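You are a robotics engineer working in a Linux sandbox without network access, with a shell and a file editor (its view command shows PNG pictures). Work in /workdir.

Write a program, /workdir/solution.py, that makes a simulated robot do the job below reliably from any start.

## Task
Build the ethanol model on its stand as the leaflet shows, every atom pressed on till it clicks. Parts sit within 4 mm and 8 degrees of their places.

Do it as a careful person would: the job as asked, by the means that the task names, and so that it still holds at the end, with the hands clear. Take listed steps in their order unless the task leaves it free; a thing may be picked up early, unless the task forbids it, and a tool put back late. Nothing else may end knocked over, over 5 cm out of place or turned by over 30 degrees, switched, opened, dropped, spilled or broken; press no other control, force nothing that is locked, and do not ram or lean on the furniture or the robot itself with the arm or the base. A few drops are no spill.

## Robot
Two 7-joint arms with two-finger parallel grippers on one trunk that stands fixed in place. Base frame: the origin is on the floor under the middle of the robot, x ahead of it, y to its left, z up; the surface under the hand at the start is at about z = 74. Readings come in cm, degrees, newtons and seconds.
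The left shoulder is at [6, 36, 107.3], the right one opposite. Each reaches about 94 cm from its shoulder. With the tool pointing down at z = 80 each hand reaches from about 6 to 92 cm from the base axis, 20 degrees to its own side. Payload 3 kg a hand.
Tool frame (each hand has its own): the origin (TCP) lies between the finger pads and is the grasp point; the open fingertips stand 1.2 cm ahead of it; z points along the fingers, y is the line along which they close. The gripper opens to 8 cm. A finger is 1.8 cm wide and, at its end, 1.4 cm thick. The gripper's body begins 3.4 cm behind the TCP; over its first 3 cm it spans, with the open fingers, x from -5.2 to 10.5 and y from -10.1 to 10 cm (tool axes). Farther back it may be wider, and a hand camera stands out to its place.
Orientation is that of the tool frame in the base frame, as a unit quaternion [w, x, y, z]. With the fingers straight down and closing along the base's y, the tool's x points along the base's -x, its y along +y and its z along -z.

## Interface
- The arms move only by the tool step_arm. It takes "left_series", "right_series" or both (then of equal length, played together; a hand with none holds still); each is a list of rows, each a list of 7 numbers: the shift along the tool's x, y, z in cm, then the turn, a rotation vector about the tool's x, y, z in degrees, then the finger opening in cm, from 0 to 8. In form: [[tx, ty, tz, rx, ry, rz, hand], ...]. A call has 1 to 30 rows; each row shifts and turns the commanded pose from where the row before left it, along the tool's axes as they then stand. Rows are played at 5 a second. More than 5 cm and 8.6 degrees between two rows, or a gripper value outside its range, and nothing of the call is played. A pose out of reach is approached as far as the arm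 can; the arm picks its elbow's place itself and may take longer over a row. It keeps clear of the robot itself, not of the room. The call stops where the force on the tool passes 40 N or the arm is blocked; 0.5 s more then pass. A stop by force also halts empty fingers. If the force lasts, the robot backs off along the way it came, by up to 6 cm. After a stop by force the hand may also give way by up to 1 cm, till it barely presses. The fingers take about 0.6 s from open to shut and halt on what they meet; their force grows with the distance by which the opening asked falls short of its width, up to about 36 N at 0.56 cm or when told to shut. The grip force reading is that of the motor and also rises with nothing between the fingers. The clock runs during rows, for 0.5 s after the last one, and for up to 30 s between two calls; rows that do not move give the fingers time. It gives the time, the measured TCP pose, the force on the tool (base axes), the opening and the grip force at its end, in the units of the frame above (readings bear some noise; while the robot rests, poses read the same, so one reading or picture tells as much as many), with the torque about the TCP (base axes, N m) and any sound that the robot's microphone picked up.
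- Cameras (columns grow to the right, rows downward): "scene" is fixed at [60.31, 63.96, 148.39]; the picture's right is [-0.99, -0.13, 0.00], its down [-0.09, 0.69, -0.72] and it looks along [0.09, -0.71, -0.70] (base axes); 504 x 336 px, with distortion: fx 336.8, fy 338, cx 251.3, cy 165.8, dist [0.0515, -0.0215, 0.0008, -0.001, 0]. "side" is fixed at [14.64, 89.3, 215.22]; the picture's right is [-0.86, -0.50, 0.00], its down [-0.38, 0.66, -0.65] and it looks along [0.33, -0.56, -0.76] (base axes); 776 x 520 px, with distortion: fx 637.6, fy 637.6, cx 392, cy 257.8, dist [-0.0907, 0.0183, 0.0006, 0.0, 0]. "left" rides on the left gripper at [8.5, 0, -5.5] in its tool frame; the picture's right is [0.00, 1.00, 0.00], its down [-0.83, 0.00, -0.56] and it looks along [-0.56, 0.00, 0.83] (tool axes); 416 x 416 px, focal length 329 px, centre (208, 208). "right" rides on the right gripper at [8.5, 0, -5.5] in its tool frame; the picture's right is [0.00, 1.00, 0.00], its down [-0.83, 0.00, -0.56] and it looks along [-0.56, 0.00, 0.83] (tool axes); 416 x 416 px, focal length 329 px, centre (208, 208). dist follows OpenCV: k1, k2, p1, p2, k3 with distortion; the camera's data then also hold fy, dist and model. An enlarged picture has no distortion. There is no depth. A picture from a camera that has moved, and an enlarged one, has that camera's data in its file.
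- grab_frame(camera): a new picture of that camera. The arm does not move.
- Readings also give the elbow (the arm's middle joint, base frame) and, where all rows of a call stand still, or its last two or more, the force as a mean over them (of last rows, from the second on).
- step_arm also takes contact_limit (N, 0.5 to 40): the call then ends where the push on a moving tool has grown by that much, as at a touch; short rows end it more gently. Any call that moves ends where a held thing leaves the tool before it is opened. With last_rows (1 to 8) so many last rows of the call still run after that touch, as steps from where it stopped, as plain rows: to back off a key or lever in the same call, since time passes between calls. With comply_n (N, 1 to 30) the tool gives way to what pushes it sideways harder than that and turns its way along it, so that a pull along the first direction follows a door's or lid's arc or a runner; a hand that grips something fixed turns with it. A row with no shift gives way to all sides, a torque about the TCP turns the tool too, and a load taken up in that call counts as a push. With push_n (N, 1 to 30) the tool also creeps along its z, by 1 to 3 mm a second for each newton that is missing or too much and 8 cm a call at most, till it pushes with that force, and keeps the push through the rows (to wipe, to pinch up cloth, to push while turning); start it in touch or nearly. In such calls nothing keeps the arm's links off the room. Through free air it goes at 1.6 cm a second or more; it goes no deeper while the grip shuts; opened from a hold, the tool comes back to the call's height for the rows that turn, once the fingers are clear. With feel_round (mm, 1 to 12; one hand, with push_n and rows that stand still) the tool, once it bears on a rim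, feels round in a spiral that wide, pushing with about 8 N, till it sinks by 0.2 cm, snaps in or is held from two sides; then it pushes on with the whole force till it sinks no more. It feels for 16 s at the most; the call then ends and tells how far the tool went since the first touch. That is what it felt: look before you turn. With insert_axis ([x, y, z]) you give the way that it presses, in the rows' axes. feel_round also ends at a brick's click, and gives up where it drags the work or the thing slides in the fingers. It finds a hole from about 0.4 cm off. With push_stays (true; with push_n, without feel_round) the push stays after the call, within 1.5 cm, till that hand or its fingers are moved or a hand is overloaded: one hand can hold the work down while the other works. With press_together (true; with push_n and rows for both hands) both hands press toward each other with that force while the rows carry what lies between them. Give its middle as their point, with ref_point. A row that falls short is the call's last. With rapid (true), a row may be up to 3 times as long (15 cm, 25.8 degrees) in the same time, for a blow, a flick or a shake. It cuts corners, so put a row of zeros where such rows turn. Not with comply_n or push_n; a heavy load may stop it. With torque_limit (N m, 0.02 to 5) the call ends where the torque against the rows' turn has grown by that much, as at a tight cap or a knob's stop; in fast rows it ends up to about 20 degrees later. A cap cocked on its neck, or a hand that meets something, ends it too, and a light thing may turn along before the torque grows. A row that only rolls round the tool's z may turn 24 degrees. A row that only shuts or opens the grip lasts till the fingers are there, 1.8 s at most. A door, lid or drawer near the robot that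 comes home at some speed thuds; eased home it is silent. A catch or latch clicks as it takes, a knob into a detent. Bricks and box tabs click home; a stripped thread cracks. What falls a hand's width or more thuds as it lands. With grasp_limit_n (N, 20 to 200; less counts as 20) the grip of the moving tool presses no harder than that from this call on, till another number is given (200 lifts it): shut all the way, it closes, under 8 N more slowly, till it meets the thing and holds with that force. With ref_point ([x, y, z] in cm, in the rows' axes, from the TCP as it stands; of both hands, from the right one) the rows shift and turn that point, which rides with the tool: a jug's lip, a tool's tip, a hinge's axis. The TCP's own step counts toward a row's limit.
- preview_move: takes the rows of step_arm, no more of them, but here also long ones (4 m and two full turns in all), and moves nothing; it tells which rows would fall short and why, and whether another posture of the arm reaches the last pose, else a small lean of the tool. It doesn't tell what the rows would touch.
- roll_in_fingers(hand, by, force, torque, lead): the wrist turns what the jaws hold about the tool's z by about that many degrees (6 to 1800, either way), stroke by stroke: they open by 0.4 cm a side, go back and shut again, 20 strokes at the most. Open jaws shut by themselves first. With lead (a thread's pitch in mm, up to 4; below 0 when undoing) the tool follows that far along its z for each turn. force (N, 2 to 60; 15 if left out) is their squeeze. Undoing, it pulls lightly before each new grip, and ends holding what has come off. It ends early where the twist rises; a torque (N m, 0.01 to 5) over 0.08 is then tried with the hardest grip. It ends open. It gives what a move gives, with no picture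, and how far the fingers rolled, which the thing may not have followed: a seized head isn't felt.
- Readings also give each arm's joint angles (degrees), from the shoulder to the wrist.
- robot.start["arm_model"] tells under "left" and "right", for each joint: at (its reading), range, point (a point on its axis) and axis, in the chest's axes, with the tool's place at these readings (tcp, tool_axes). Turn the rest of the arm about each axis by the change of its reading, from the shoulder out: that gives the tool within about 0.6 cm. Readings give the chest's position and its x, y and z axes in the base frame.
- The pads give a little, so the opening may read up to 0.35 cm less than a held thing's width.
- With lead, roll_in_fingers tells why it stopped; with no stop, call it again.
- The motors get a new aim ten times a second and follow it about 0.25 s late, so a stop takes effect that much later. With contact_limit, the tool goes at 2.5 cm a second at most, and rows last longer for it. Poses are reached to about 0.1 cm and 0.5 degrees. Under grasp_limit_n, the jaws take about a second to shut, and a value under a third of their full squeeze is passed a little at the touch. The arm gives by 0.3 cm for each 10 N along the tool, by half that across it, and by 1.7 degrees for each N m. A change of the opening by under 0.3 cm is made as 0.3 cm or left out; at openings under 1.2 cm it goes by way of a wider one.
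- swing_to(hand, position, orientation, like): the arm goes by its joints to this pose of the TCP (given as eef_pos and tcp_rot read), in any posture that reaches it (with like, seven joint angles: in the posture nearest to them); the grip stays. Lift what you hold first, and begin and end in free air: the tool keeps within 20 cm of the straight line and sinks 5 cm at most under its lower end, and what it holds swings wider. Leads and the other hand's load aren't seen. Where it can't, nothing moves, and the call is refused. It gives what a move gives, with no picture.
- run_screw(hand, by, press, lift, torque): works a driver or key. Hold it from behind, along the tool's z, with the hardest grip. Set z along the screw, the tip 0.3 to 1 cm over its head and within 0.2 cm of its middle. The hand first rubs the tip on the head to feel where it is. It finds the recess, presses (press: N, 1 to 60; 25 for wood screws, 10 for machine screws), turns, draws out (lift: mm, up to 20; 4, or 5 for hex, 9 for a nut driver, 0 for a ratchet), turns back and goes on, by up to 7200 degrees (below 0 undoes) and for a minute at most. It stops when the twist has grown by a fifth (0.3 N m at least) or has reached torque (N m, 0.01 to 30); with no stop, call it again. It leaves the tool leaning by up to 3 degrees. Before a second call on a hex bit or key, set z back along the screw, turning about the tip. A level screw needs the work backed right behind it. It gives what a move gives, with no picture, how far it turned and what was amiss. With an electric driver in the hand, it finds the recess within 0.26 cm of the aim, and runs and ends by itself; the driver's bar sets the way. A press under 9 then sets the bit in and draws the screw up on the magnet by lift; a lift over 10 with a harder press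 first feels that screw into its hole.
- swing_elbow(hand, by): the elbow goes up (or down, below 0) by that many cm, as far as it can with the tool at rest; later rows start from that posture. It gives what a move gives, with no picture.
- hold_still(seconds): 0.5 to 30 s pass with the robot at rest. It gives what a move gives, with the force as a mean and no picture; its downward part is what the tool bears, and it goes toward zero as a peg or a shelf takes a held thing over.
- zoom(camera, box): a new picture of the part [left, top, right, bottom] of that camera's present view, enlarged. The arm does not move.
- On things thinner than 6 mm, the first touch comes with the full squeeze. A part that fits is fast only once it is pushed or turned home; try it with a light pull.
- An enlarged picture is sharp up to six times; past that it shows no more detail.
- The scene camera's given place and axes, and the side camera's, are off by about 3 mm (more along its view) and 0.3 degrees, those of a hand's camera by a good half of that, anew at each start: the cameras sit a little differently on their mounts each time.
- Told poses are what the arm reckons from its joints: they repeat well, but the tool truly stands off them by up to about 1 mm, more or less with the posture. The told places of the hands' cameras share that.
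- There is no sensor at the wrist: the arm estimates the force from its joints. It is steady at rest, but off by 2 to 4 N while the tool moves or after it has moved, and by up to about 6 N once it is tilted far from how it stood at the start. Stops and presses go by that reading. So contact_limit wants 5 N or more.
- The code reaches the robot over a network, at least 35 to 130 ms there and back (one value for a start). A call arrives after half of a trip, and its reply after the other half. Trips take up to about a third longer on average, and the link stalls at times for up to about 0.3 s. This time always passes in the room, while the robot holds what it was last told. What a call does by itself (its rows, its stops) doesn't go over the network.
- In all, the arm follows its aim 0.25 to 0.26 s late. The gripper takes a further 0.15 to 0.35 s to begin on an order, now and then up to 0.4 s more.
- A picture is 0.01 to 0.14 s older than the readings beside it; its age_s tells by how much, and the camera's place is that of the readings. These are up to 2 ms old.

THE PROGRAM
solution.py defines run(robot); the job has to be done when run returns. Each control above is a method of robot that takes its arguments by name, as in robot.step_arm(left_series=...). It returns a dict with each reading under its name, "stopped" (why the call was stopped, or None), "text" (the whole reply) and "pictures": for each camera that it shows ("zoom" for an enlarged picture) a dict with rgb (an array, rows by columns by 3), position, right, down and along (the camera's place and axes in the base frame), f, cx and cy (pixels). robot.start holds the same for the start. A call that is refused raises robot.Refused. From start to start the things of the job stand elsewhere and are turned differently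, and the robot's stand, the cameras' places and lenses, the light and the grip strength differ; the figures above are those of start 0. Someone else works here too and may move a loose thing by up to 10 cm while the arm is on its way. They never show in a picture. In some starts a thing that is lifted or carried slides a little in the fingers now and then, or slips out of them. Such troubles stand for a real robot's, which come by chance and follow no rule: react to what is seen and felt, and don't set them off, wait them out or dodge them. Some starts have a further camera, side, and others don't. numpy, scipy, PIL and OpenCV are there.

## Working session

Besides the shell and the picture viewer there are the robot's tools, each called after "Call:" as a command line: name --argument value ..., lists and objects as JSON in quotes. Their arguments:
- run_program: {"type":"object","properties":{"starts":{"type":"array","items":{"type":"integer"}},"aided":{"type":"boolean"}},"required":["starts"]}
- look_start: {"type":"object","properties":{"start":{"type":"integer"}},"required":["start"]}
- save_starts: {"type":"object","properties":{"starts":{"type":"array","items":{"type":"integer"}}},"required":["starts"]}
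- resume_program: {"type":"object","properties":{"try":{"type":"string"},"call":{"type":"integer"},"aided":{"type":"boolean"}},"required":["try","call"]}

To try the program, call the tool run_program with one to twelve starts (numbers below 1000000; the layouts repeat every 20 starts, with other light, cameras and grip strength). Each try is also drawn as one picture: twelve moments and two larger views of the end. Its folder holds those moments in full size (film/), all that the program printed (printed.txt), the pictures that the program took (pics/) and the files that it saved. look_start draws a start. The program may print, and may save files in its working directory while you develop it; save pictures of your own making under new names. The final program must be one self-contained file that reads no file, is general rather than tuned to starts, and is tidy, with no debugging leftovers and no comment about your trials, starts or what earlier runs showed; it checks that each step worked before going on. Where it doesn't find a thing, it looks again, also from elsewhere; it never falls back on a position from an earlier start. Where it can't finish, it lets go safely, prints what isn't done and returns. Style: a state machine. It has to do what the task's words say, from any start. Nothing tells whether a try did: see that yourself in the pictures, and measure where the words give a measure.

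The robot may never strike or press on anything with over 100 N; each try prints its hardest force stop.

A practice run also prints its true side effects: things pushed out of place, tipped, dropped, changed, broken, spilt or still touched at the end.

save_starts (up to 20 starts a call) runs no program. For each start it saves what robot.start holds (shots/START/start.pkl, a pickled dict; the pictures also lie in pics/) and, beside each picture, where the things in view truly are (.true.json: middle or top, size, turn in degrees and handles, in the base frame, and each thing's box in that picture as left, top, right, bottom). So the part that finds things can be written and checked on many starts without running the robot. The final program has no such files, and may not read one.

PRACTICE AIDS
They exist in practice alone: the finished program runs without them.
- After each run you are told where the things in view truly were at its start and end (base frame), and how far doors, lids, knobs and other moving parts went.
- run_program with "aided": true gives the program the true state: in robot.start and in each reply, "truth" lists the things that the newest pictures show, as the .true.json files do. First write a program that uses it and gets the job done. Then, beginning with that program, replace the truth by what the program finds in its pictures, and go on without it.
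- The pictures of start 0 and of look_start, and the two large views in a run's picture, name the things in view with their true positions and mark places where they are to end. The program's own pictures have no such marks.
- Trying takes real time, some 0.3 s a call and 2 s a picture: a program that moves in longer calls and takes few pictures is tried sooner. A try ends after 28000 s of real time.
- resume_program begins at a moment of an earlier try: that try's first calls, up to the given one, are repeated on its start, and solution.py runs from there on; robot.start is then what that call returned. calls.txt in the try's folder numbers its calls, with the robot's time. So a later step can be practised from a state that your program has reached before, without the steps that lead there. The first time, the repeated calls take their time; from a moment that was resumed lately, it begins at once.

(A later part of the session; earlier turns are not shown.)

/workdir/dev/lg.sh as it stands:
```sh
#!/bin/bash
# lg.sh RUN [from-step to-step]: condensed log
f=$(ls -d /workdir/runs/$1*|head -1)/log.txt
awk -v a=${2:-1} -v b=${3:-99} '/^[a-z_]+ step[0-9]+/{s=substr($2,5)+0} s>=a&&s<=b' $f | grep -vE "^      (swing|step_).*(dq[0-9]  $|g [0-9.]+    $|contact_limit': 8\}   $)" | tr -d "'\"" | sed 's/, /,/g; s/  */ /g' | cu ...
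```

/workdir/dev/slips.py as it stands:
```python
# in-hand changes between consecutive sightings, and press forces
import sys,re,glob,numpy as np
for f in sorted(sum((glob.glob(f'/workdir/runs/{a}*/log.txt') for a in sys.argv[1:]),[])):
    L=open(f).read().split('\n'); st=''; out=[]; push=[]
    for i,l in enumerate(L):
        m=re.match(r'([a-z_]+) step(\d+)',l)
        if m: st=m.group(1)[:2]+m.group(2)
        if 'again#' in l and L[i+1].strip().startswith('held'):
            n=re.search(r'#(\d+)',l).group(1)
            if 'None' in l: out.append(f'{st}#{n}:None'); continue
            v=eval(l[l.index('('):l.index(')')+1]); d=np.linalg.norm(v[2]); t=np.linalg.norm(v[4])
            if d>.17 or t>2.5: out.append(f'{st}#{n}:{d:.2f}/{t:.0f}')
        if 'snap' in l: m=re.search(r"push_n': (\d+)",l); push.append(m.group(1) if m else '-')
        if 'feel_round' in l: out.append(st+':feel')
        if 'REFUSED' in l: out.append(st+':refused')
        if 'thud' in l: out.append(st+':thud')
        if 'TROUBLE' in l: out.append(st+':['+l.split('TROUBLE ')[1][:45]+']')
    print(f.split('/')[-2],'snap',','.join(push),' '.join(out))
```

View /workdir/runs/023_start39/film.png

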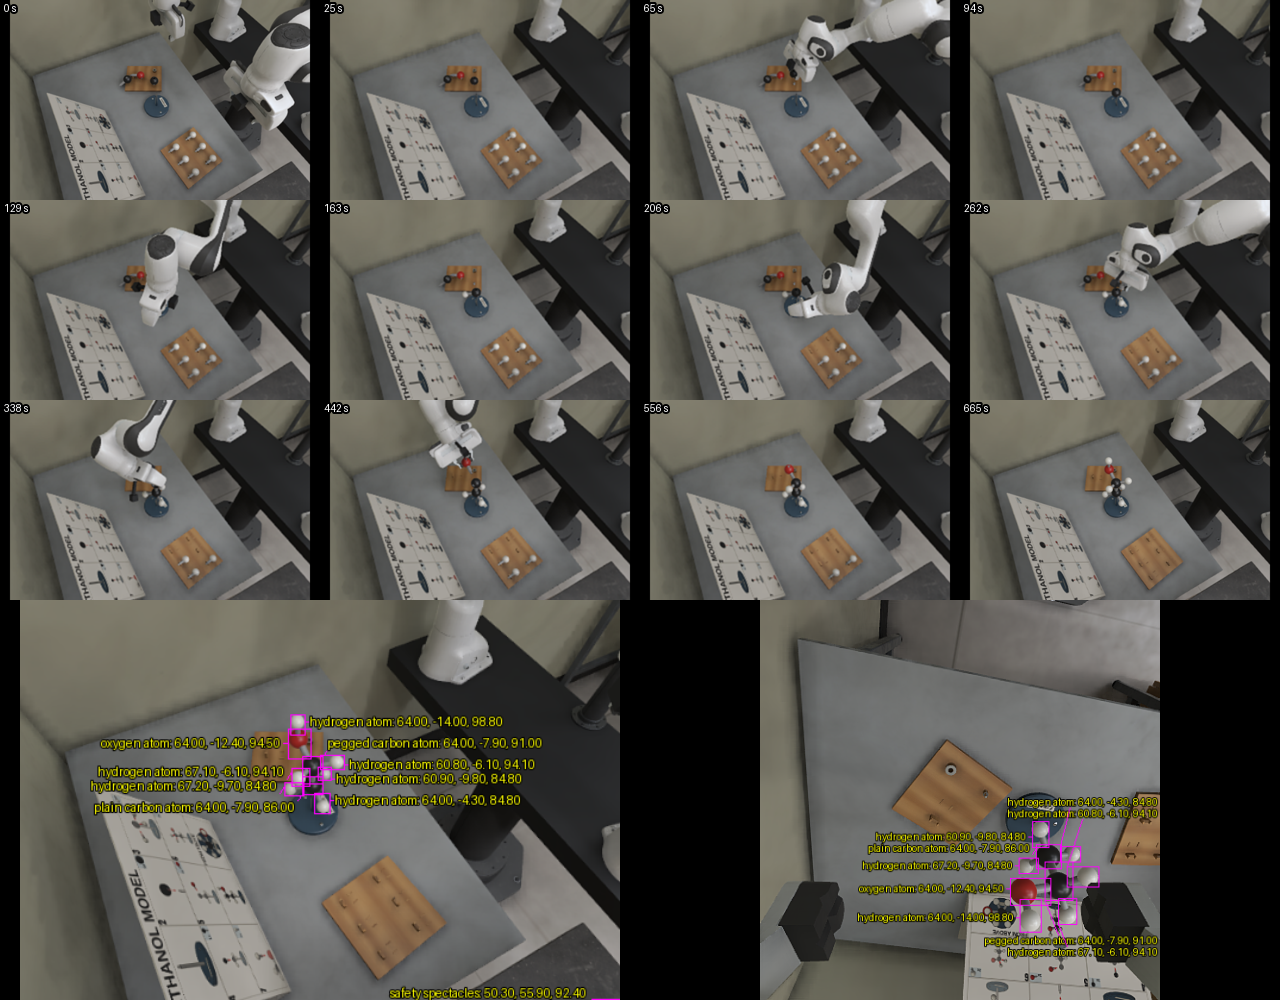

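```bash
cd /workdir; cat src/b_arm.py src/e_rig.py src/f_world.py
```

```text
# ---------------------------------------------------------------- kinematics

class Arm:
    """Forward and inverse kinematics of one arm, for many postures at once."""

    def __init__(self, model, chest):
        self.zero = np.array(model["at"])
        self.low, self.high = np.array(model["range"]).T
        self.high[5] = min(self.high[5], 135)  # folded further, the camera would near the forearm
        self.points = carry(chest, np.array(model["point"]))
        self.axes = unit(np.array(model["axis"]) @ rot_of(chest).T)
        tool_rot = Rotation.from_matrix(np.array(model["tool_axes"]).T).as_matrix()
        self.zero_tool = chest @ pose(tool_rot, model["tcp"])
        self.skew = np.array([np.cross(np.eye(3), a) for a in self.axes])
        p, a = self.points, self.axes * np.sign(self.axes[0, 2])  # the left arm mirrors the right one
        self.shell = [(1, p[2] - back * a[2], 7.5) for back in (0, 12)]  # spheres: link, middle, radius
        self.shell += [(3, p[3] + side * a[3], 7.0) for side in (-5, 5)]
        self.shell += [(3, p[4] - back * a[4], 7.0) for back in (21, 30)] + [(4, p[4], 6.5)]
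        self.shell += [(4, p[4] + 7.5 * a[5] - back * a[4], 5.5) for back in (0, 7, 14)]
        self.shell += [(6, p[6] - back * a[6], 5.5) for back in (6, 10.5, 15)]

    def links(self, q):
        """The motion of every link (n, 7, 4, 4) away from the model's own posture."""
        a = np.radians(q - self.zero)[..., None, None]
        rot = np.eye(3) + np.sin(a) * self.skew + (1 - np.cos(a)) * (self.skew @ self.skew)
        out = pose(rot, self.points - (rot @ self.points[..., None])[..., 0])
        for j in range(1, 7):
            out[..., j, :, :] = out[..., j - 1, :, :] @ out[..., j, :, :]
        return out

    def tool(self, q):
        return self.links(q)[..., 6, :, :] @ self.zero_tool

    def balls(self, q):
        """Spheres (n, k, 4) that cover the arm, without its gripper."""
        link, middles, radii = (np.array(column) for column in zip(*self.shell))
        links = self.links(q)[..., link, :, :]
        middles = (rot_of(links) @ middles[..., None])[..., 0] + place_of(links)
        return np.concatenate([middles, np.broadcast_to(radii[:, None], middles.shape[:-1] + (1,))], -1)

    def jacobian(self, q):
        """The tool's poses and their change per radian; turns count as arcs of 20 cm radius."""
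        links = self.links(q)
        tool = links[:, 6] @ self.zero_tool
        axes = (rot_of(links) @ self.axes[..., None])[..., 0]
        points = (rot_of(links) @ self.points[..., None])[..., 0] + place_of(links)
        linear = np.cross(axes, place_of(tool)[:, None] - points)
        return tool, np.concatenate([linear, 20 * axes], -1).swapaxes(1, 2)

    def strain(self, q):
        """How awkward postures are (near a joint's limit, elbow swung out), and its gradient."""
        weights = np.array([0.0, 0.0, 1.5, 0.0, 0.2, 0.0, 0.0]) / 60.0 ** 2
        below, above = np.exp((self.low - q) / 10), np.exp((q - self.high) / 10)
        return (weights * q * q + 6 * (below + above)).sum(-1), 2 * weights * q + 0.6 * (above - below)

    def awkwardness(self, q):
        """The strain, and more where the tool can hardly move some way."""
        weakest = np.linalg.svd(self.jacobian(q)[1], compute_uv=False)[:, -1]
        return self.strain(q)[0] + (2.5 / weakest) ** 2

    def solve(self, goals, q, rounds=40, relax=True):
        """Postures near q that reach the goal poses, and whether they do."""
        q = np.array(q, float)
        for i in range(rounds + 1):
            tool, jac = self.jacobian(q)
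            twist = np.radians(turn_vector(rot_of(goals) @ rot_of(tool).swapaxes(1, 2)))
            error = np.concatenate([place_of(goals) - place_of(tool), 20 * twist], -1)
            if i == rounds:
                return q, np.linalg.norm(error, axis=-1) < 0.1
            ease = np.zeros_like(q)
            if relax and i < rounds - 6:
                ease = np.radians(np.clip(-250 * self.strain(q)[1], -8, 8))
            damping = 0.5 + 0.05 * np.sum(error ** 2, -1)[:, None, None]
            rest = error[..., None] - jac @ ease[..., None]
            gram = jac @ jac.swapaxes(1, 2) + damping * np.eye(6)
            step = np.degrees(ease + (jac.swapaxes(1, 2) @ np.linalg.solve(gram, rest))[..., 0])
            step /= np.maximum(1, np.abs(step).max(-1, keepdims=True) / 30)
            q = np.clip(q + step, self.low + 5, self.high - 5)

    def seeds(self, goals):
        """Elbow-up postures (n, k, 7) from which solve finds the different wrist postures."""
        toward = place_of(goals) - self.points[0]
        wrists = [(j5, 55, j7) for j5 in (-60, 60) for j7 in (-160, -45, 70)]
        q = np.tile(np.array([(0, 10, 0, 115) + w for w in wrists], float), (len(goals), 1, 1))
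        q[..., 0] = (azimuth_of(toward) * self.axes[0, 2])[:, None]
        return q


# ---------------------------------------------------------------- the robot

class Trouble(Exception):
    """A step did not go as planned."""


class Refusal(Trouble):
    """The robot would not do what it was asked, and did not move."""


class Rig:
    """The robot's controls, in poses of the base frame."""

    def __init__(self, robot):
        self.robot, self.reading = robot, robot.start
        chest = pose(np.array(robot.start["chest axes"]).T, robot.start["chest position"])
        self.arms = {hand: Arm(robot.start["arm_model"][hand], chest) for hand in HANDS}
        self.opening = {hand: 8.0 for hand in HANDS}
        self.aim = {hand: self.tool(hand) for hand in HANDS}       # the commanded poses, from which rows count
        self.clicked = False
        self.camera_error = {hand: np.zeros(3) for hand in HANDS}  # of the told place, in the tool frame

    def call(self, control, **arguments):
        try:
            self.reading = getattr(self.robot, control)(**arguments)
        except self.robot.Refused as refusal:
            raise Refusal(f"{control} was refused: {refusal}") from None
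        self.clicked |= "snap" in self.reading["text"]
        return self.reading

    def tool(self, hand):
        rot = Rotation.from_quat(np.roll(self.reading[hand + "_tcp_rot"], -1)).as_matrix()
        return pose(rot, self.reading[hand + "_eef_pos"])

    def joints(self, hand):
        return np.array(self.reading[hand + "_joint angles"])

    def width(self, hand):
        return self.reading[hand + "_width"]

    def is_there(self, hand):
        aim, tool = self.aim[hand], self.tool(hand)
        return span_between(aim, tool) < 0.13 and turn_between(aim, tool) < 0.6

    def slide(self, hand, goal, stride=2.0, **options):
        """Moves the tool straight to a pose. Returns why it stopped early, or None."""
        start = self.aim[hand] if self.is_there(hand) else self.tool(hand)
        self.aim[hand] = goal
        shift, twist = place_of(goal) - place_of(start), turn_vector(rot_of(start).T @ rot_of(goal))
        count = int(np.clip(np.ceil(max(np.linalg.norm(shift) / stride, np.linalg.norm(twist) / 6)), 1, 30))
        rots = rot_of(start) @ turn(twist, np.arange(count) / count)
        rows = [[*(shift @ rot / count).tolist(), *(twist / count).tolist(), self.opening[hand]] for rot in rots]
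        return self.call("step_arm", **{hand + "_series": rows}, **options)["stopped"]

    def settle(self, hand, goal, **options):
        """Slides to a pose, with corrections till the tool reads that it is there."""
        for _ in range(3):
            stopped = self.slide(hand, goal, **options)
            if stopped or self.is_there(hand):
                break
        return stopped

    def still(self, hand, rows, **options):
        return self.call("step_arm", **{hand + "_series": [[0.0] * 6 + [self.opening[hand]]] * rows}, **options)

    def grip(self, hand, opening):
        self.opening[hand] = float(opening)
        self.still(hand, 2)

    def swing(self, hand, q):
        goal = self.arms[hand].tool(q)
        quaternion = np.roll(Rotation.from_matrix(rot_of(goal)).as_quat(), 1)
        self.call("swing_to", hand=hand, position=place_of(goal).tolist(), orientation=quaternion.tolist(),
                  like=q.tolist())
        self.aim[hand] = goal
        return self.reading["stopped"]

    def fingers(self, hand, margin=0.0):
        return [Box(self.tool(hand), low - margin, high + margin) for low, high in gripper_boxes(self.width(hand))[:4]]

    def look(self, hand, balls=None):
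        """A picture from a hand's camera, enlarged to the spheres (x, y, z, radius) if they are given."""
        if balls is None:
            picture = self.robot.grab_frame(camera=hand)["pictures"][hand]
        else:
            local = carry(inverse(self.tool(hand) @ CAMERA), balls[:, :3])
            depth = np.maximum(local[:, 2:], 1.0)
            pixels, radii = MIDDLE + FOCAL * local[:, :2] / depth, 1.15 * FOCAL * balls[:, 3:] / depth
            low, high = (np.clip(a, 0, 2 * MIDDLE) for a in ((pixels - radii).min(0), (pixels + radii).max(0)))
            half = np.clip((high - low).max() / 2, MIDDLE / 6, MIDDLE - 1)
            middle = np.clip((low + high) / 2, half, 2 * MIDDLE - half)
            picture = self.robot.zoom(camera=hand, box=np.r_[middle - half, middle + half].tolist())["pictures"]["zoom"]
        view = View(picture, self.fingers(hand))
        view.eye -= rot_of(self.tool(hand)) @ self.camera_error[hand]
        if balls is not None and np.linalg.norm(balls[0, :3] - view.eye) > 18:
            view.blank_covers()
        return view

    def calibrate(self, hand):
        """Finds where the camera truly sits on its mount, from where it sees the open fingertips."""
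        view, tips, tool = self.look(hand), fingertips(self.width(hand)), self.tool(hand)
        view.covers = []
        steps = steps_to(0.7, 0.07)
        frame = best_guess(tips, tool @ pose(place=grid(steps, steps, steps)), [view], (RIM,), 0.03)
        fit = fit_part(tips, frame, [view], 0.1, freedom=(0.5, 0.01))
        if fit.share(RIM) > 0.5:
            self.camera_error[hand] += place_of(inverse(tool) @ fit.frame)


# ---------------------------------------------------------------- what the arms must keep clear of

# The stand is screwed to the table, so the furniture is given as boxes in the stand's frame.
TABLE = np.array([(-24.8, -45, -99), (47.2, 45, TABLE_TOP - FOOT_TOP)])
ROOM = np.array([
    [(-999, -999, -999), (999, 999, TABLE_TOP - FOOT_TOP)],  # table top and the robot's mount
    [(-999, -999, -999), (999, -48, 999)],                   # right wall
    [(48, -999, -999), (999, 999, 999)],                     # far wall
    [(-27, 48, -999), (999, 999, 15)],                       # bench
    [(-27, 50, -999), (999, 999, 21)],                       # things on the bench
    [(14, 48, -999), (999, 999, 999)],                       # balance and shelf
])
HAND_BALLS = np.array([(0, -6, -8, 6.5), (0, 6, -8, 6.5), (7.5, 0, -6.5, 4.5), (0, -4.5, -1, 3), (0, 4.5, -1, 3)])


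def leaflet_box(frame):
    """The easel as a slab behind its sloping face, with a margin."""
    face = frame @ pose(axes_from((13.4, 0, 26.5), X))
    return Box(face, np.array([-1.0, -22.0, -1.0]), np.array([12.0, 22.0, 30.7]))


class World:
    """What is known of the room, and how far hands and arms stay from it."""

    def __init__(self, rig):
        self.rig = rig
        self.stand, self.leaflet = None, None
        self.boards, self.built, self.loose = [], [], []

    def solids(self):
        if self.stand is None:
            return [Box(pose(place=FOOT_TOP * Z), *ROOM[0])]
        solids = [Box(self.stand, low, high) for low, high in ROOM] + self.boards
        solids.append(Part(FOOT, shifted(self.stand, (TABLE_TOP - FOOT_TOP) * Z)))
        return solids + ([] if self.leaflet is None else [leaflet_box(self.leaflet)])

    def parts(self):
        return self.built + self.loose + ([] if self.stand is None else [Part(POST, self.stand)])

    def balls(self, hand, skip):
        """The small things and the other arm as spheres. `skip` is a part or a hand to leave out."""
        other = HANDS[1 - HANDS.index(hand)]
        arm, tool = self.rig.arms[other], self.rig.tool(other)
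        robot = [[(*(arm.points[0] - down * Z), 9.0) for down in (0, 12, 24)]]
        if skip != other:
            robot += [arm.balls(self.rig.joints(other)), np.c_[carry(tool, HAND_BALLS[:, :3]), HAND_BALLS[:, 3]]]
        parts = [part.balls() for part in self.parts() if part is not skip]
        return np.concatenate([np.concatenate(robot) + (0, 0, 0, 3)] + parts)

    def gap(self, points):
        return np.min([solid.distance(points) for solid in self.solids()], 0)

    def ball_gap(self, balls, others):
        """How far sets of spheres (n, k, 4) stay from the solids and from other spheres."""
        apart = np.linalg.norm(balls[:, :, None, :3] - others[:, :3], axis=-1) - others[:, 3]
        return (np.minimum(apart.min(-1), self.gap(balls[..., :3])) - balls[..., 3]).min(1)

    def arm_gap(self, hand, q, skip=None):
        return self.ball_gap(self.rig.arms[hand].balls(q), self.balls(hand, skip))

    def hand_gap(self, hand, tools, opening, skip=None, finger_weight=1.0):
        """How far the gripper stays from everything but one part, at many tool poses."""
        points, on_finger = gripper_points(opening)
        gaps = self.gap(carry(tools, points))
        gap = np.where(on_finger, finger_weight * gaps, gaps).min(1)
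        shoulder = self.rig.arms[hand].points[0]
        balls = np.r_[self.balls(hand, skip), [(*(shoulder - down * Z), 10.0) for down in (0, 12, 24)]]
        local = carry(inverse(tools), balls[:, :3])
        which, ball = np.nonzero((np.linalg.norm(local + 6 * Z, axis=-1) < 17 + balls[:, 3]) & (gap > -3)[:, None])
        boxes = gripper_boxes(opening)
        gaps = box_distance(local[which, ball][:, None], boxes[:, 0], boxes[:, 1]) - balls[ball, 3:]
        gaps[:, :4] *= finger_weight
        np.minimum.at(gap, which, gaps.min(1))
        return gap

    def body_gap(self, hand, q, held):
        """How far arm, gripper and what it holds (a part in the tool frame) stay from everything."""
        tools = self.rig.arms[hand].tool(q)
        gap = np.minimum(self.arm_gap(hand, q), self.hand_gap(hand, tools, self.rig.width(hand)))
        if held is not None:
            balls = held.balls()
            balls = np.dstack([carry(tools, balls[:, :3]), np.tile(balls[:, 3], (len(q), 1))])
            gap = np.minimum(gap, self.ball_gap(balls, self.balls(hand, None)))
        return gap
```

```bash
cd /workdir; cat src/h_plan.py
```

```text
# ---------------------------------------------------------------- planning

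AHEAD = 0.35       # a held ball's middle lies this far ahead of the TCP
STAND_OFF = 5.5    # straight moves to and from lying parts are this long,
RUN_IN = 3.2       # the one to a hole this long,
WAY_OUT = 3.8      # and the one away from a part that was let go this long
PLAY = 1.1         # the open fingers leave this much room round a ball
LAY_COST = 6.0     # of laying a part down to grip it anew
ROLLS = 36


def opening_for(kind):
    return 2 * kind.radius + PLAY


def gap_cost(gap):
    return np.where(gap > 0.3, 1.0 / np.maximum(gap, 0.3), np.inf)


def aimed(eyes, point, up=Z):
    """Tool poses that put the camera at the eyes, looking at a point, with the fingers toward `up`."""
    along = unit(point - eyes)
    return pose(axes_from(along, np.cross(up, along)), eyes) @ inverse(CAMERA)


def all_holds(kind):
    """Poses of a part in the tool frame, by pitch, slant and roll, and whether the gripper leaves room for them."""
    pitch, slant, roll = grid(np.arange(-170, 181, 10), steps_to(40, 10), np.arange(ROLLS) * 360 / ROLLS).T
    holds = pose(turn(Y, pitch) @ turn(X, slant) @ turn(Z, roll), AHEAD * Z)
    if not kind.stick:
        return holds, np.ones(len(holds), bool)
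    peg, boxes = kind.balls()[1:], gripper_boxes(2 * kind.radius)
    gaps = box_distance(carry(holds, peg[:, :3])[:, :, None], boxes[:, 0], boxes[:, 1]) - peg[:, 3:]
    return holds, (gaps.min((1, 2)) > 0.1) & (np.abs(pitch) <= 110)


def hold_cost(kind, holds):
    """How ill a hold suits pressing the part on: the camera must see its peg and one ring."""
    peg = holds[:, :3, 2]
    pitch = np.degrees(np.arctan2(peg[:, 0], peg[:, 2]))
    cost = np.where((pitch > 5) & (pitch < 115) & (np.abs(peg[:, 1]) < 0.6), 4 * peg[:, 1] ** 2, np.inf)
    rings = np.array([hole.axis for hole in kind.holes if hole.shade > 0])
    if len(rings):
        eyes = place_of(inverse(holds) @ CAMERA)
        facing = np.sum(unit(eyes[:, None] - kind.mouth * rings) * rings, -1).max(1)
        cost = cost + np.where(facing > 0.45, np.interp(facing, (0.45, 0.58, 0.75), (5, 0.5, 0)), np.inf)
    return cost


def rest_costs(kind, holds):
    """For every rest (rows) and hold (columns): the cost of the gripper's nearness to a bare table."""
    points, on_finger = gripper_points(opening_for(kind))
    points = carry(inverse(holds), points).astype(np.float32)
    weights = np.where(on_finger, 3, 1).astype(np.float32)
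    return np.array([gap_cost(((points @ up + kind.radius) * weights).min(1))
                     for up in kind.rests()[:, 2].astype(np.float32)])


@dataclass
class Visit:
    """A pose for the tool, the posture in which the arm stands off from it, and their cost."""
    hand: str
    tool: np.ndarray
    posture: np.ndarray
    cost: float


NO_VISIT = Visit(None, None, None, np.inf)


class Planner:
    def __init__(self, rig, world):
        self.rig, self.world = rig, world
        self.random = np.random.default_rng(0)

    def rate(self, hand, tools, ways, opening, skip=None):
        """Costs of tool poses that are reached and left by straight ways (shifts), and postures to start in."""
        arm, world = self.rig.arms[hand], self.world
        costs, postures = np.full(len(tools), np.inf), np.zeros((len(tools), 7))
        ways = [np.broadcast_to(way, (len(tools), 3)) for way in ways]
        live, gap = np.arange(len(tools)), np.full(len(tools), np.inf)
        for shift in [0 * place_of(tools)] + [share * way for way in ways for share in (0.3, 0.65, 1)]:
            if len(live):
                gap[live] = np.minimum(gap[live], world.hand_gap(hand, shifted(tools, shift)[live], opening, skip, 3))
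                live = live[gap[live] > 0.3]
        if not len(live):
            return costs, postures
        seeds = arm.seeds(tools[live])
        which = np.repeat(live, seeds.shape[1])
        q, ok = arm.solve(tools[which], seeds.reshape(-1, 7))
        if not ok.any():
            return costs, postures
        which, q = which[ok], q[ok]
        cost, room, start = arm.awkwardness(q), world.arm_gap(hand, q, skip), q
        for way in ways[::-1]:
            start, ok = arm.solve(shifted(tools[which], way[which]), q, 10, relax=False)
            cost = np.where(ok & (np.abs(start - q).max(1) < 25), np.maximum(cost, arm.awkwardness(start)), np.inf)
            room = np.minimum(room, world.arm_gap(hand, start, skip))
        cost = cost + gap_cost(gap[which]) + 2 * gap_cost(room - 0.5)
        order = np.argsort(-cost)
        costs[which[order]], postures[which[order]] = cost[order], start[order]
        return costs, postures

    def best(self, hand, tools, rating, extra=0.0):
        costs, postures = rating
        i = (costs + extra).argmin()
        return Visit(hand, tools[i], postures[i], (costs + extra)[i])

    def rate_picks(self, hand, kind, tools, skip, up=Z):
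        return self.rate(hand, tools, [-STAND_OFF * tools[:, :3, 2], STAND_OFF * up], opening_for(kind), skip)

    def rate_presses(self, hand, kind, tools, goal):
        ways = [-RUN_IN * goal[:3, 2], -WAY_OUT * tools[:, :3, 2]]
        return self.rate(hand, tools, ways, opening_for(kind), next((p for p in self.world.loose if p.in_hole), None))

    def press(self, hand, held, goal):
        """The best way to bring a held part to its goal."""
        kind = held.kind
        tools = goal @ pose(turn(Z, np.array(kind.spins, float))) @ inverse(held.frame)
        return self.best(hand, tools, self.rate_presses(hand, kind, tools, goal), hold_cost(kind, held.frame[None]))

    def lay(self, hand, held, prospects):
        """The best way to lay a held part on a free spot of the table, ready for its next grip."""
        kind, world = held.kind, self.world
        spots = grid(np.arange(-14, 23, 4), np.arange(-34, 35, 4), [kind.radius])
        spots = carry(levelled(world.stand, TABLE_TOP), spots)
        balls = np.concatenate([part.balls() for part in world.parts()])
        others = np.linalg.norm((spots[:, None] - balls[:, :3])[..., :2], axis=-1) - balls[:, 3]
        room = np.min([solid.distance(spots - kind.radius * Z) for solid in world.solids()[1:]] + [others.min(1)], 0)
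        detour = np.linalg.norm(spots - place_of(self.rig.tool(hand)), axis=1) / 10
        free = np.argsort(self.random.uniform(0, 2, len(spots)) + detour - np.minimum(room, 10))[:24]
        spot, yaw = grid(free, np.arange(0, 360, 30)).T
        worth = rest_costs(kind, held.frame[None])[:, 0] + prospects.of_rests
        visits = []
        for rest in np.argsort(worth)[:3]:
            frames = pose(turn(Z, yaw) @ kind.rests()[rest], spots[spot])
            next_hand, next_hold = prospects.next_grip(rest)
            later = self.rate_picks(next_hand, kind, frames @ inverse(next_hold), hand)[0]
            tools = frames @ inverse(held.frame)
            rating = self.rate(hand, tools, [STAND_OFF * Z, -WAY_OUT * tools[:, :3, 2]], opening_for(kind))
            extra = min(worth[rest], 99) + np.minimum(later, 20) + 3 * gap_cost(room[spot] - kind.tip) + detour[spot]
            visits.append(self.best(hand, tools, rating, extra))
        return min(visits, key=lambda visit: visit.cost)

    def vantage(self, part, holes, views):
        """The best pose for looking at those of a part's possible holes that no view has faced yet."""
        middle = place_of(part.frame)
        unseen = holes[np.all([holes @ unit(view.eye - middle) < 0.55 for view in views], 0)]
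        holes = unseen if len(unseen) else holes
        bearings = direction(*grid(np.arange(0, 360, 20), [18, 30, 45, 65]).T)
        worth = np.mean(np.clip(bearings @ holes.T, 0.3, 0.8) - 0.3, 1)
        covers = [other for other in self.world.parts() if other is not part] + self.world.solids()
        sights = middle + bearings[:, None] * np.arange(3, 24)[:, None]
        worth[np.min([cover.distance(sights).min(1) for cover in covers], 0) < part.kind.radius] = 0
        if not worth.max() > 0:
            return NO_VISIT
        good = np.nonzero(worth > 0.4 * worth.max())[0]
        tools = aimed(middle + 25 * bearings[good], middle)[:, None] @ CAMERA @ pose(turn(Z, np.arange(0, 360, 45)))
        tools = (tools @ inverse(CAMERA)).reshape(-1, 4, 4)
        extra = np.repeat(10 * (1 - worth[good] / worth.max()), 8)
        visits = [self.best(hand, tools, self.rate(hand, tools, [], 8.0), extra) for hand in HANDS]
        return min(visits, key=lambda visit: visit.cost)

    def clearance(self, hand, start, end, held, ends):
        """The least room on the joints' straight way between two postures, where the route's ends do not force less."""
        q = np.linspace(start, end, 2 + int(np.abs(end - start).max() / 2))
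        places, gaps = place_of(self.rig.arms[hand].tool(q)), self.world.body_gap(hand, q, held)
        forced = np.min([gap - 0.4 + 0.2 * np.linalg.norm(places - place, axis=1) for place, gap in ends], 0)
        return np.min(gaps, where=gaps <= forced, initial=np.inf)

    def waypoints(self, hand, start, goal, spread):
        """Postures above the straight way, scattered by `spread` (cm, and degrees of each joint)."""
        arm = self.rig.arms[hand]
        shares, lifts = grid([0, 0.5, 1] if spread else [0, 1], [4, 8, 13, 18, 24], range(3 if spread else 1)).T[:2]
        q = start + np.clip(self.random.normal(shares, spread / 30), 0, 1)[:, None] * (goal - start)
        tools = shifted(arm.tool(q), self.random.normal(np.outer(lifts, (-0.2, 0, 1)), spread))
        q = arm.solve(tools, self.random.normal(q, spread), 8, relax=False)[0]
        return q[arm.awkwardness(q) < 5]

    def route(self, hand, goal, held):
        """Postures that lead the arm to the goal posture clear of everything."""
        nodes, known = np.array([self.rig.joints(hand), goal]), {}
        ends = list(zip(place_of(self.rig.arms[hand].tool(nodes)), self.world.body_gap(hand, nodes, held)))
        for spread, room in ((0, 3.0), (4, 3.0), (8, 3.0), (3, 2.0), (12, 2.0), (6, 1.2), (16, 1.2)):
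            q = self.waypoints(hand, *nodes[:2], spread)
            nodes = np.r_[nodes, q[self.world.body_gap(hand, q, held) > room]]
            lengths = 15 + np.linalg.norm((nodes[:, None] - nodes) * (2, 2, 1.5, 1.5, 0.8, 0.8, 0.6), axis=-1)
            for edge, clearance in known.items():
                lengths[edge] *= clearance > room
            for _ in range(300):
                before = dijkstra(lengths, indices=0, return_predecessors=True)[1]
                if before[1] < 0:
                    break
                path = [1]
                while path[0] != 0:
                    path.insert(0, before[path[0]])
                for a, b in zip(path, path[1:]):
                    if (a, b) not in known:
                        known[a, b] = known[b, a] = self.clearance(hand, nodes[a], nodes[b], held, ends)
                    if known[a, b] <= room:
                        lengths[a, b] = lengths[b, a] = 0
                        break
                else:
                    return list(nodes[path[1:]])
        raise Trouble(f"no free way was found for the {hand} arm")


class Prospects:
    """For one step: what it costs to finish it from each hold and from each way of lying on the table."""

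    def __init__(self, planner, kind, goal):
        self.planner, self.kind = planner, kind
        self.holds, self.possible = all_holds(kind)
        suits = np.where(self.possible, hold_cost(kind, self.holds), np.inf)
        live = np.isfinite(suits)
        self.of_pressing = {}
        for hand in HANDS:
            costs = suits.copy()
            costs[live] += planner.rate_presses(hand, kind, goal @ inverse(self.holds[live]), goal)[0]
            alike = costs.reshape(-1, len(kind.spins), ROLLS // len(kind.spins))
            self.of_pressing[hand] = np.broadcast_to(alike.min(1, keepdims=True), alike.shape).ravel()
        self.near_table = np.where(self.possible, rest_costs(kind, self.holds), np.inf)
        self.of_holds = np.minimum(*self.of_pressing.values())
        for _ in range(3):
            self.of_rests = (self.near_table + self.of_holds).min(1)
            self.of_laying = LAY_COST + (self.near_table + self.of_rests[:, None]).min(0)
            self.of_holds = np.minimum(self.of_holds, self.of_laying)

    def next_grip(self, rest):
        i = (self.near_table[rest] + self.of_holds).argmin()
        return min(HANDS[::-1], key=lambda hand: self.of_pressing[hand][i]), self.holds[i]

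    def pick(self, part, shunned):
        """The best grip on a lying part. Tool poses near the shunned ones are avoided."""
        visits = []
        for hand in HANDS:
            later = np.minimum(self.of_pressing[hand], self.of_laying)
            tools = part.frame @ inverse(self.holds)
            live = np.isfinite(later) & (tools[:, 2, 2] < -0.5)
            if live.any():
                tools, later = tools[live], later[live]
                for tool in shunned:
                    later = later + 3 * (turn_between(tool, tools) < 25) * (span_between(tool, tools) < 2)
                rating = self.planner.rate_picks(hand, self.kind, tools, part, part.way_up())
                visits.append(self.planner.best(hand, tools, rating, later))
        return min(visits, key=lambda visit: visit.cost, default=NO_VISIT)
```

```bash
cd /workdir; W=150 dev/lg.sh 022_start40 2 2 | grep -v "atom#" | head -50; python3 dev/slips.py 022 2>&1 | tail -30
```

```text
survey step2 t84 real252
choose step2 t91 real264
 plan right 3.9 pos[0.0,0.0,0.35] pitch70.0 slant10.0 roll25.5 [49.0,63.0,-3.0,60.0,-20.0,49.0,-105.0]
fetch step2 t99 real280
 again#20 hyd ([65.99,19.29,76.37],d,[0.08,-0.19,-0.11],turn,[-0.3,-2.7,0.0]) [105,61,0]/[105,64,0]
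 again#21 hyd ([65.96,19.31,76.25],d,[-0.03,0.01,-0.11],turn,[0.1,-1.6,-0.0]) [175,87,0]/[209,134,0]
 again#22 hyd ([65.99,19.16,81.88],d,[0.02,-0.07,0.06],turn,[0.8,2.0,0.0]) [72,65,0]/[76,65,0]
 held pos[0.09,0.06,0.35] pitch67.5 slant9.3 roll21.9
bring step2 t120 real306
 REFUSED swing_to [47.0,54.0,-0.0,64.0,-22.0,55.0,-106.0] [2.0,46.0,5.0,69.0,59.0,80.0,5.0]
 again#23 hyd ([80.93,-11.98,83.17],d,[0.07,-0.07,-0.07],turn,[0.1,-1.2,0.0]) [70,64,0]/[77,65,0]
 held pos[-0.01,-0.0,0.32] pitch66.3 slant9.3 roll20.8
 visit 2.5 [3.0,75.0,6.0,43.0,57.0,79.0,3.0]
align step2 t131 real324
 again#24 hyd ([79.8,-11.26,83.59],d,[-0.01,0.04,-0.08],turn,[-0.2,-1.9,0.0]) [72,64,0]/[76,65,0]
 held pos[-0.03,-0.05,0.39] pitch64.4 slant9.4 roll19.9
 base#25 [74.04,-7.94,85.99] d [-0.03,0.04,0.03] turn [0.0,0.0,0.0] [98,0,0]/[101,0,0]
 seat [78.33,-10.7,84.49] in [-0.82,0.47,0.33]
press step2 t133 real332
 step_ r t137 [79.08,-11.15,84.2] F [-1.0,2.0,-1.0] w 2.64 g 27 {contact_limit: 8} stopped in row 8 (right hand): the force on the tool changed by as 
 step_ r t138 [79.03,-11.32,84.28] F [7.0,-2.0,-4.0] w 2.64 g 27 {push_n: 8} turn[-0.2,-0.1,-0.3] 
 again#26 hyd ([80.51,-11.91,83.48],d,[-0.02,-0.0,0.11],turn,[0.0,0.1,0.0]) [70,63,0]/[75,65,0]
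 held pos[0.03,0.03,0.34] pitch64.5 slant9.4 roll19.9
align step2 t141 real344
 TROUBLE the atom cannot be pressed on as it now sits in the fingers
 state# 27
recover step2 t141 real344
lay_down step2 t142 real346
 again#28 hyd ([60.13,-17.93,80.86],d,[0.05,-0.05,-0.05],turn,[-0.1,1.1,-0.0]) [72,61,0]/[76,65,0]
 held pos[-0.04,0.0,0.38] pitch65.6 slant9.5 roll20.9
 step_ r t157 [60.08,-17.98,75.78] F [-2.0,-1.0,1.0] w 2.64 g 27 {contact_limit: 5} 
 visit 8.3 [16.0,31.0,1.0,115.0,7.0,44.0,32.0]
survey step2 t160 real378
choose step2 t169 real399
 plan right 2.2 pos[-0.0,0.0,0.35] pitch80.0 slant-0.0 roll-0.0 [22.0,27.0,-3.0,126.0,-9.0,23.0,57.0]
fetch step2 t178 real416
 again#30 hyd ([59.8,-17.85,75.36],d,[-0.11,-0.03,-0.04],turn,[-0.1,0.3,-0.0]) [105,57,0]/[105,64,0]
 again#31 hyd ([59.87,-17.9,75.27],d,[0.07,-0.04,-0.09],turn,[0.0,0.9,-0.0]) [190,109,0]/[209,128,0]
 again#32 hyd ([59.77,-17.86,80.84],d,[-0.11,0.05,0.06],turn,[-0.1,-2.3,0.0]) [68,55,0]/[74,64,0]
 held pos[0.1,-0.0,0.34] pitch78.9 slant0.3 roll1.7
bring step2 t198 real447
 again#33 hyd ([80.96,-11.93,83.22],d,[0.06,-0.04,0.02],turn,[-0.2,0.1,-0.0]) [70,63,0]/[74,64,0]
 held pos[0.04,0.02,0.3] pitch79.1 slant0.5 roll2.5
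 visit 1.1 [5.0,64.0,5.0,59.0,51.0,65.0,14.0]
align step2 t204 real460
 again#34 hyd ([79.78,-11.31,83.57],d,[-0.06,0.07,-0.05],turn,[0.1,-0.0,-0.0]) [71,60,0]/[74,64,0]
 held pos[0.09,-0.0,0.39] pitch79.0 slant0.4 roll1.9
 base#35 [74.05,-7.95,85.99] d [-0.02,0.04,0.03] turn [0.0,-0.0,0.0] [83,0,13]/[84,0,27]
 seat [78.37,-10.7,84.48] in [-0.82,0.47,0.33]
press step2 t206 real469
022_start35 snap 20,20,20,20,20,20,20,20,20 br5:refused br6#60:0.18/4 fe7#65:0.11/3
022_start38 snap 20,20,20,20,20,25,20,14,20 br4#35:0.12/4 br5#45:None al5#46:0.16/4 fe8#72:0.04/3 br8#73:0.09/3 br9#79:0.20/7 al9#80:0.08/5
022_start39 snap 20,14,20,20 fe2#19:0.07/4 fe3#25:0.22/1 al3#27:0.07/5 fe5:[the pegged carbon is no longer where it was] fe5:[the pegged carbon is no longer where it was] fe5:[the pegged carbon is no longer where it was] fe5:[the pegged carbon is no longer where it was] fe5:[the pegged carbon is no longer where it was] fe5:[the pegged carbon is no longer where it was] fe5:[the pegged carbon is no longer where it was] fe5:[the pegged carbon is no longer where it was] fe5:[the pegged carbon is no longer where it was] fe5:[the pegged carbon is no longer where it was] fe5:[the pegged carbon is no longer where it was] fe5:[the pegged carbon is no longer where it was]
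022_start40 snap 20,14,20,20,20,20,20,14,14 br2:refused al2:[the atom cannot be pressed on as it now sits ] fe3:refused fe9#90:0.09/4
022_start41 snap 20,20,14,14,20,25,20,20,20 fe2#20:0.03/4 fe6#50:0.21/1 fe7#62:0.05/4
022_start42 snap 20,20,20,20,25,20,20,14,20 fe5:[the pegged carbon is no longer where it was] fe7#73:0.08/4
022_start43 snap 20,14,20,14,20,20,20,20,20 fe1#13:0.37/2 fe3#25:0.08/5 fe6#54:0.17/4 fe7#60:0.24/1 fe8#66:0.21/2
022_start44 snap 20,14,20,20,25,20,20,14,14 fe3#25:0.05/4 br3#26:0.10/3 fe7#68:0.04/3 br8#75:0.13/5 br9#84:0.06/4
022_start45 snap 20,20,20,20,20,20,20,14,20 
022_start46 snap 25,14,20,20,20,20,20,20,20 fe3#28:0.08/3 fe8#80:0.12/4
022_start47 snap 20,20,14,20,14,20,20,14,20 fe7#67:0.19/2
022_start48 snap 20,20,14,20,20,20,14,20,14 fe3#31:0.06/3 fe6#51:0.08/5 al6#59:0.06/4 fe7#63:0.06/3 fe8#72:0.21/2 br8#73:0.07/3 br9#79:0.18/7
```

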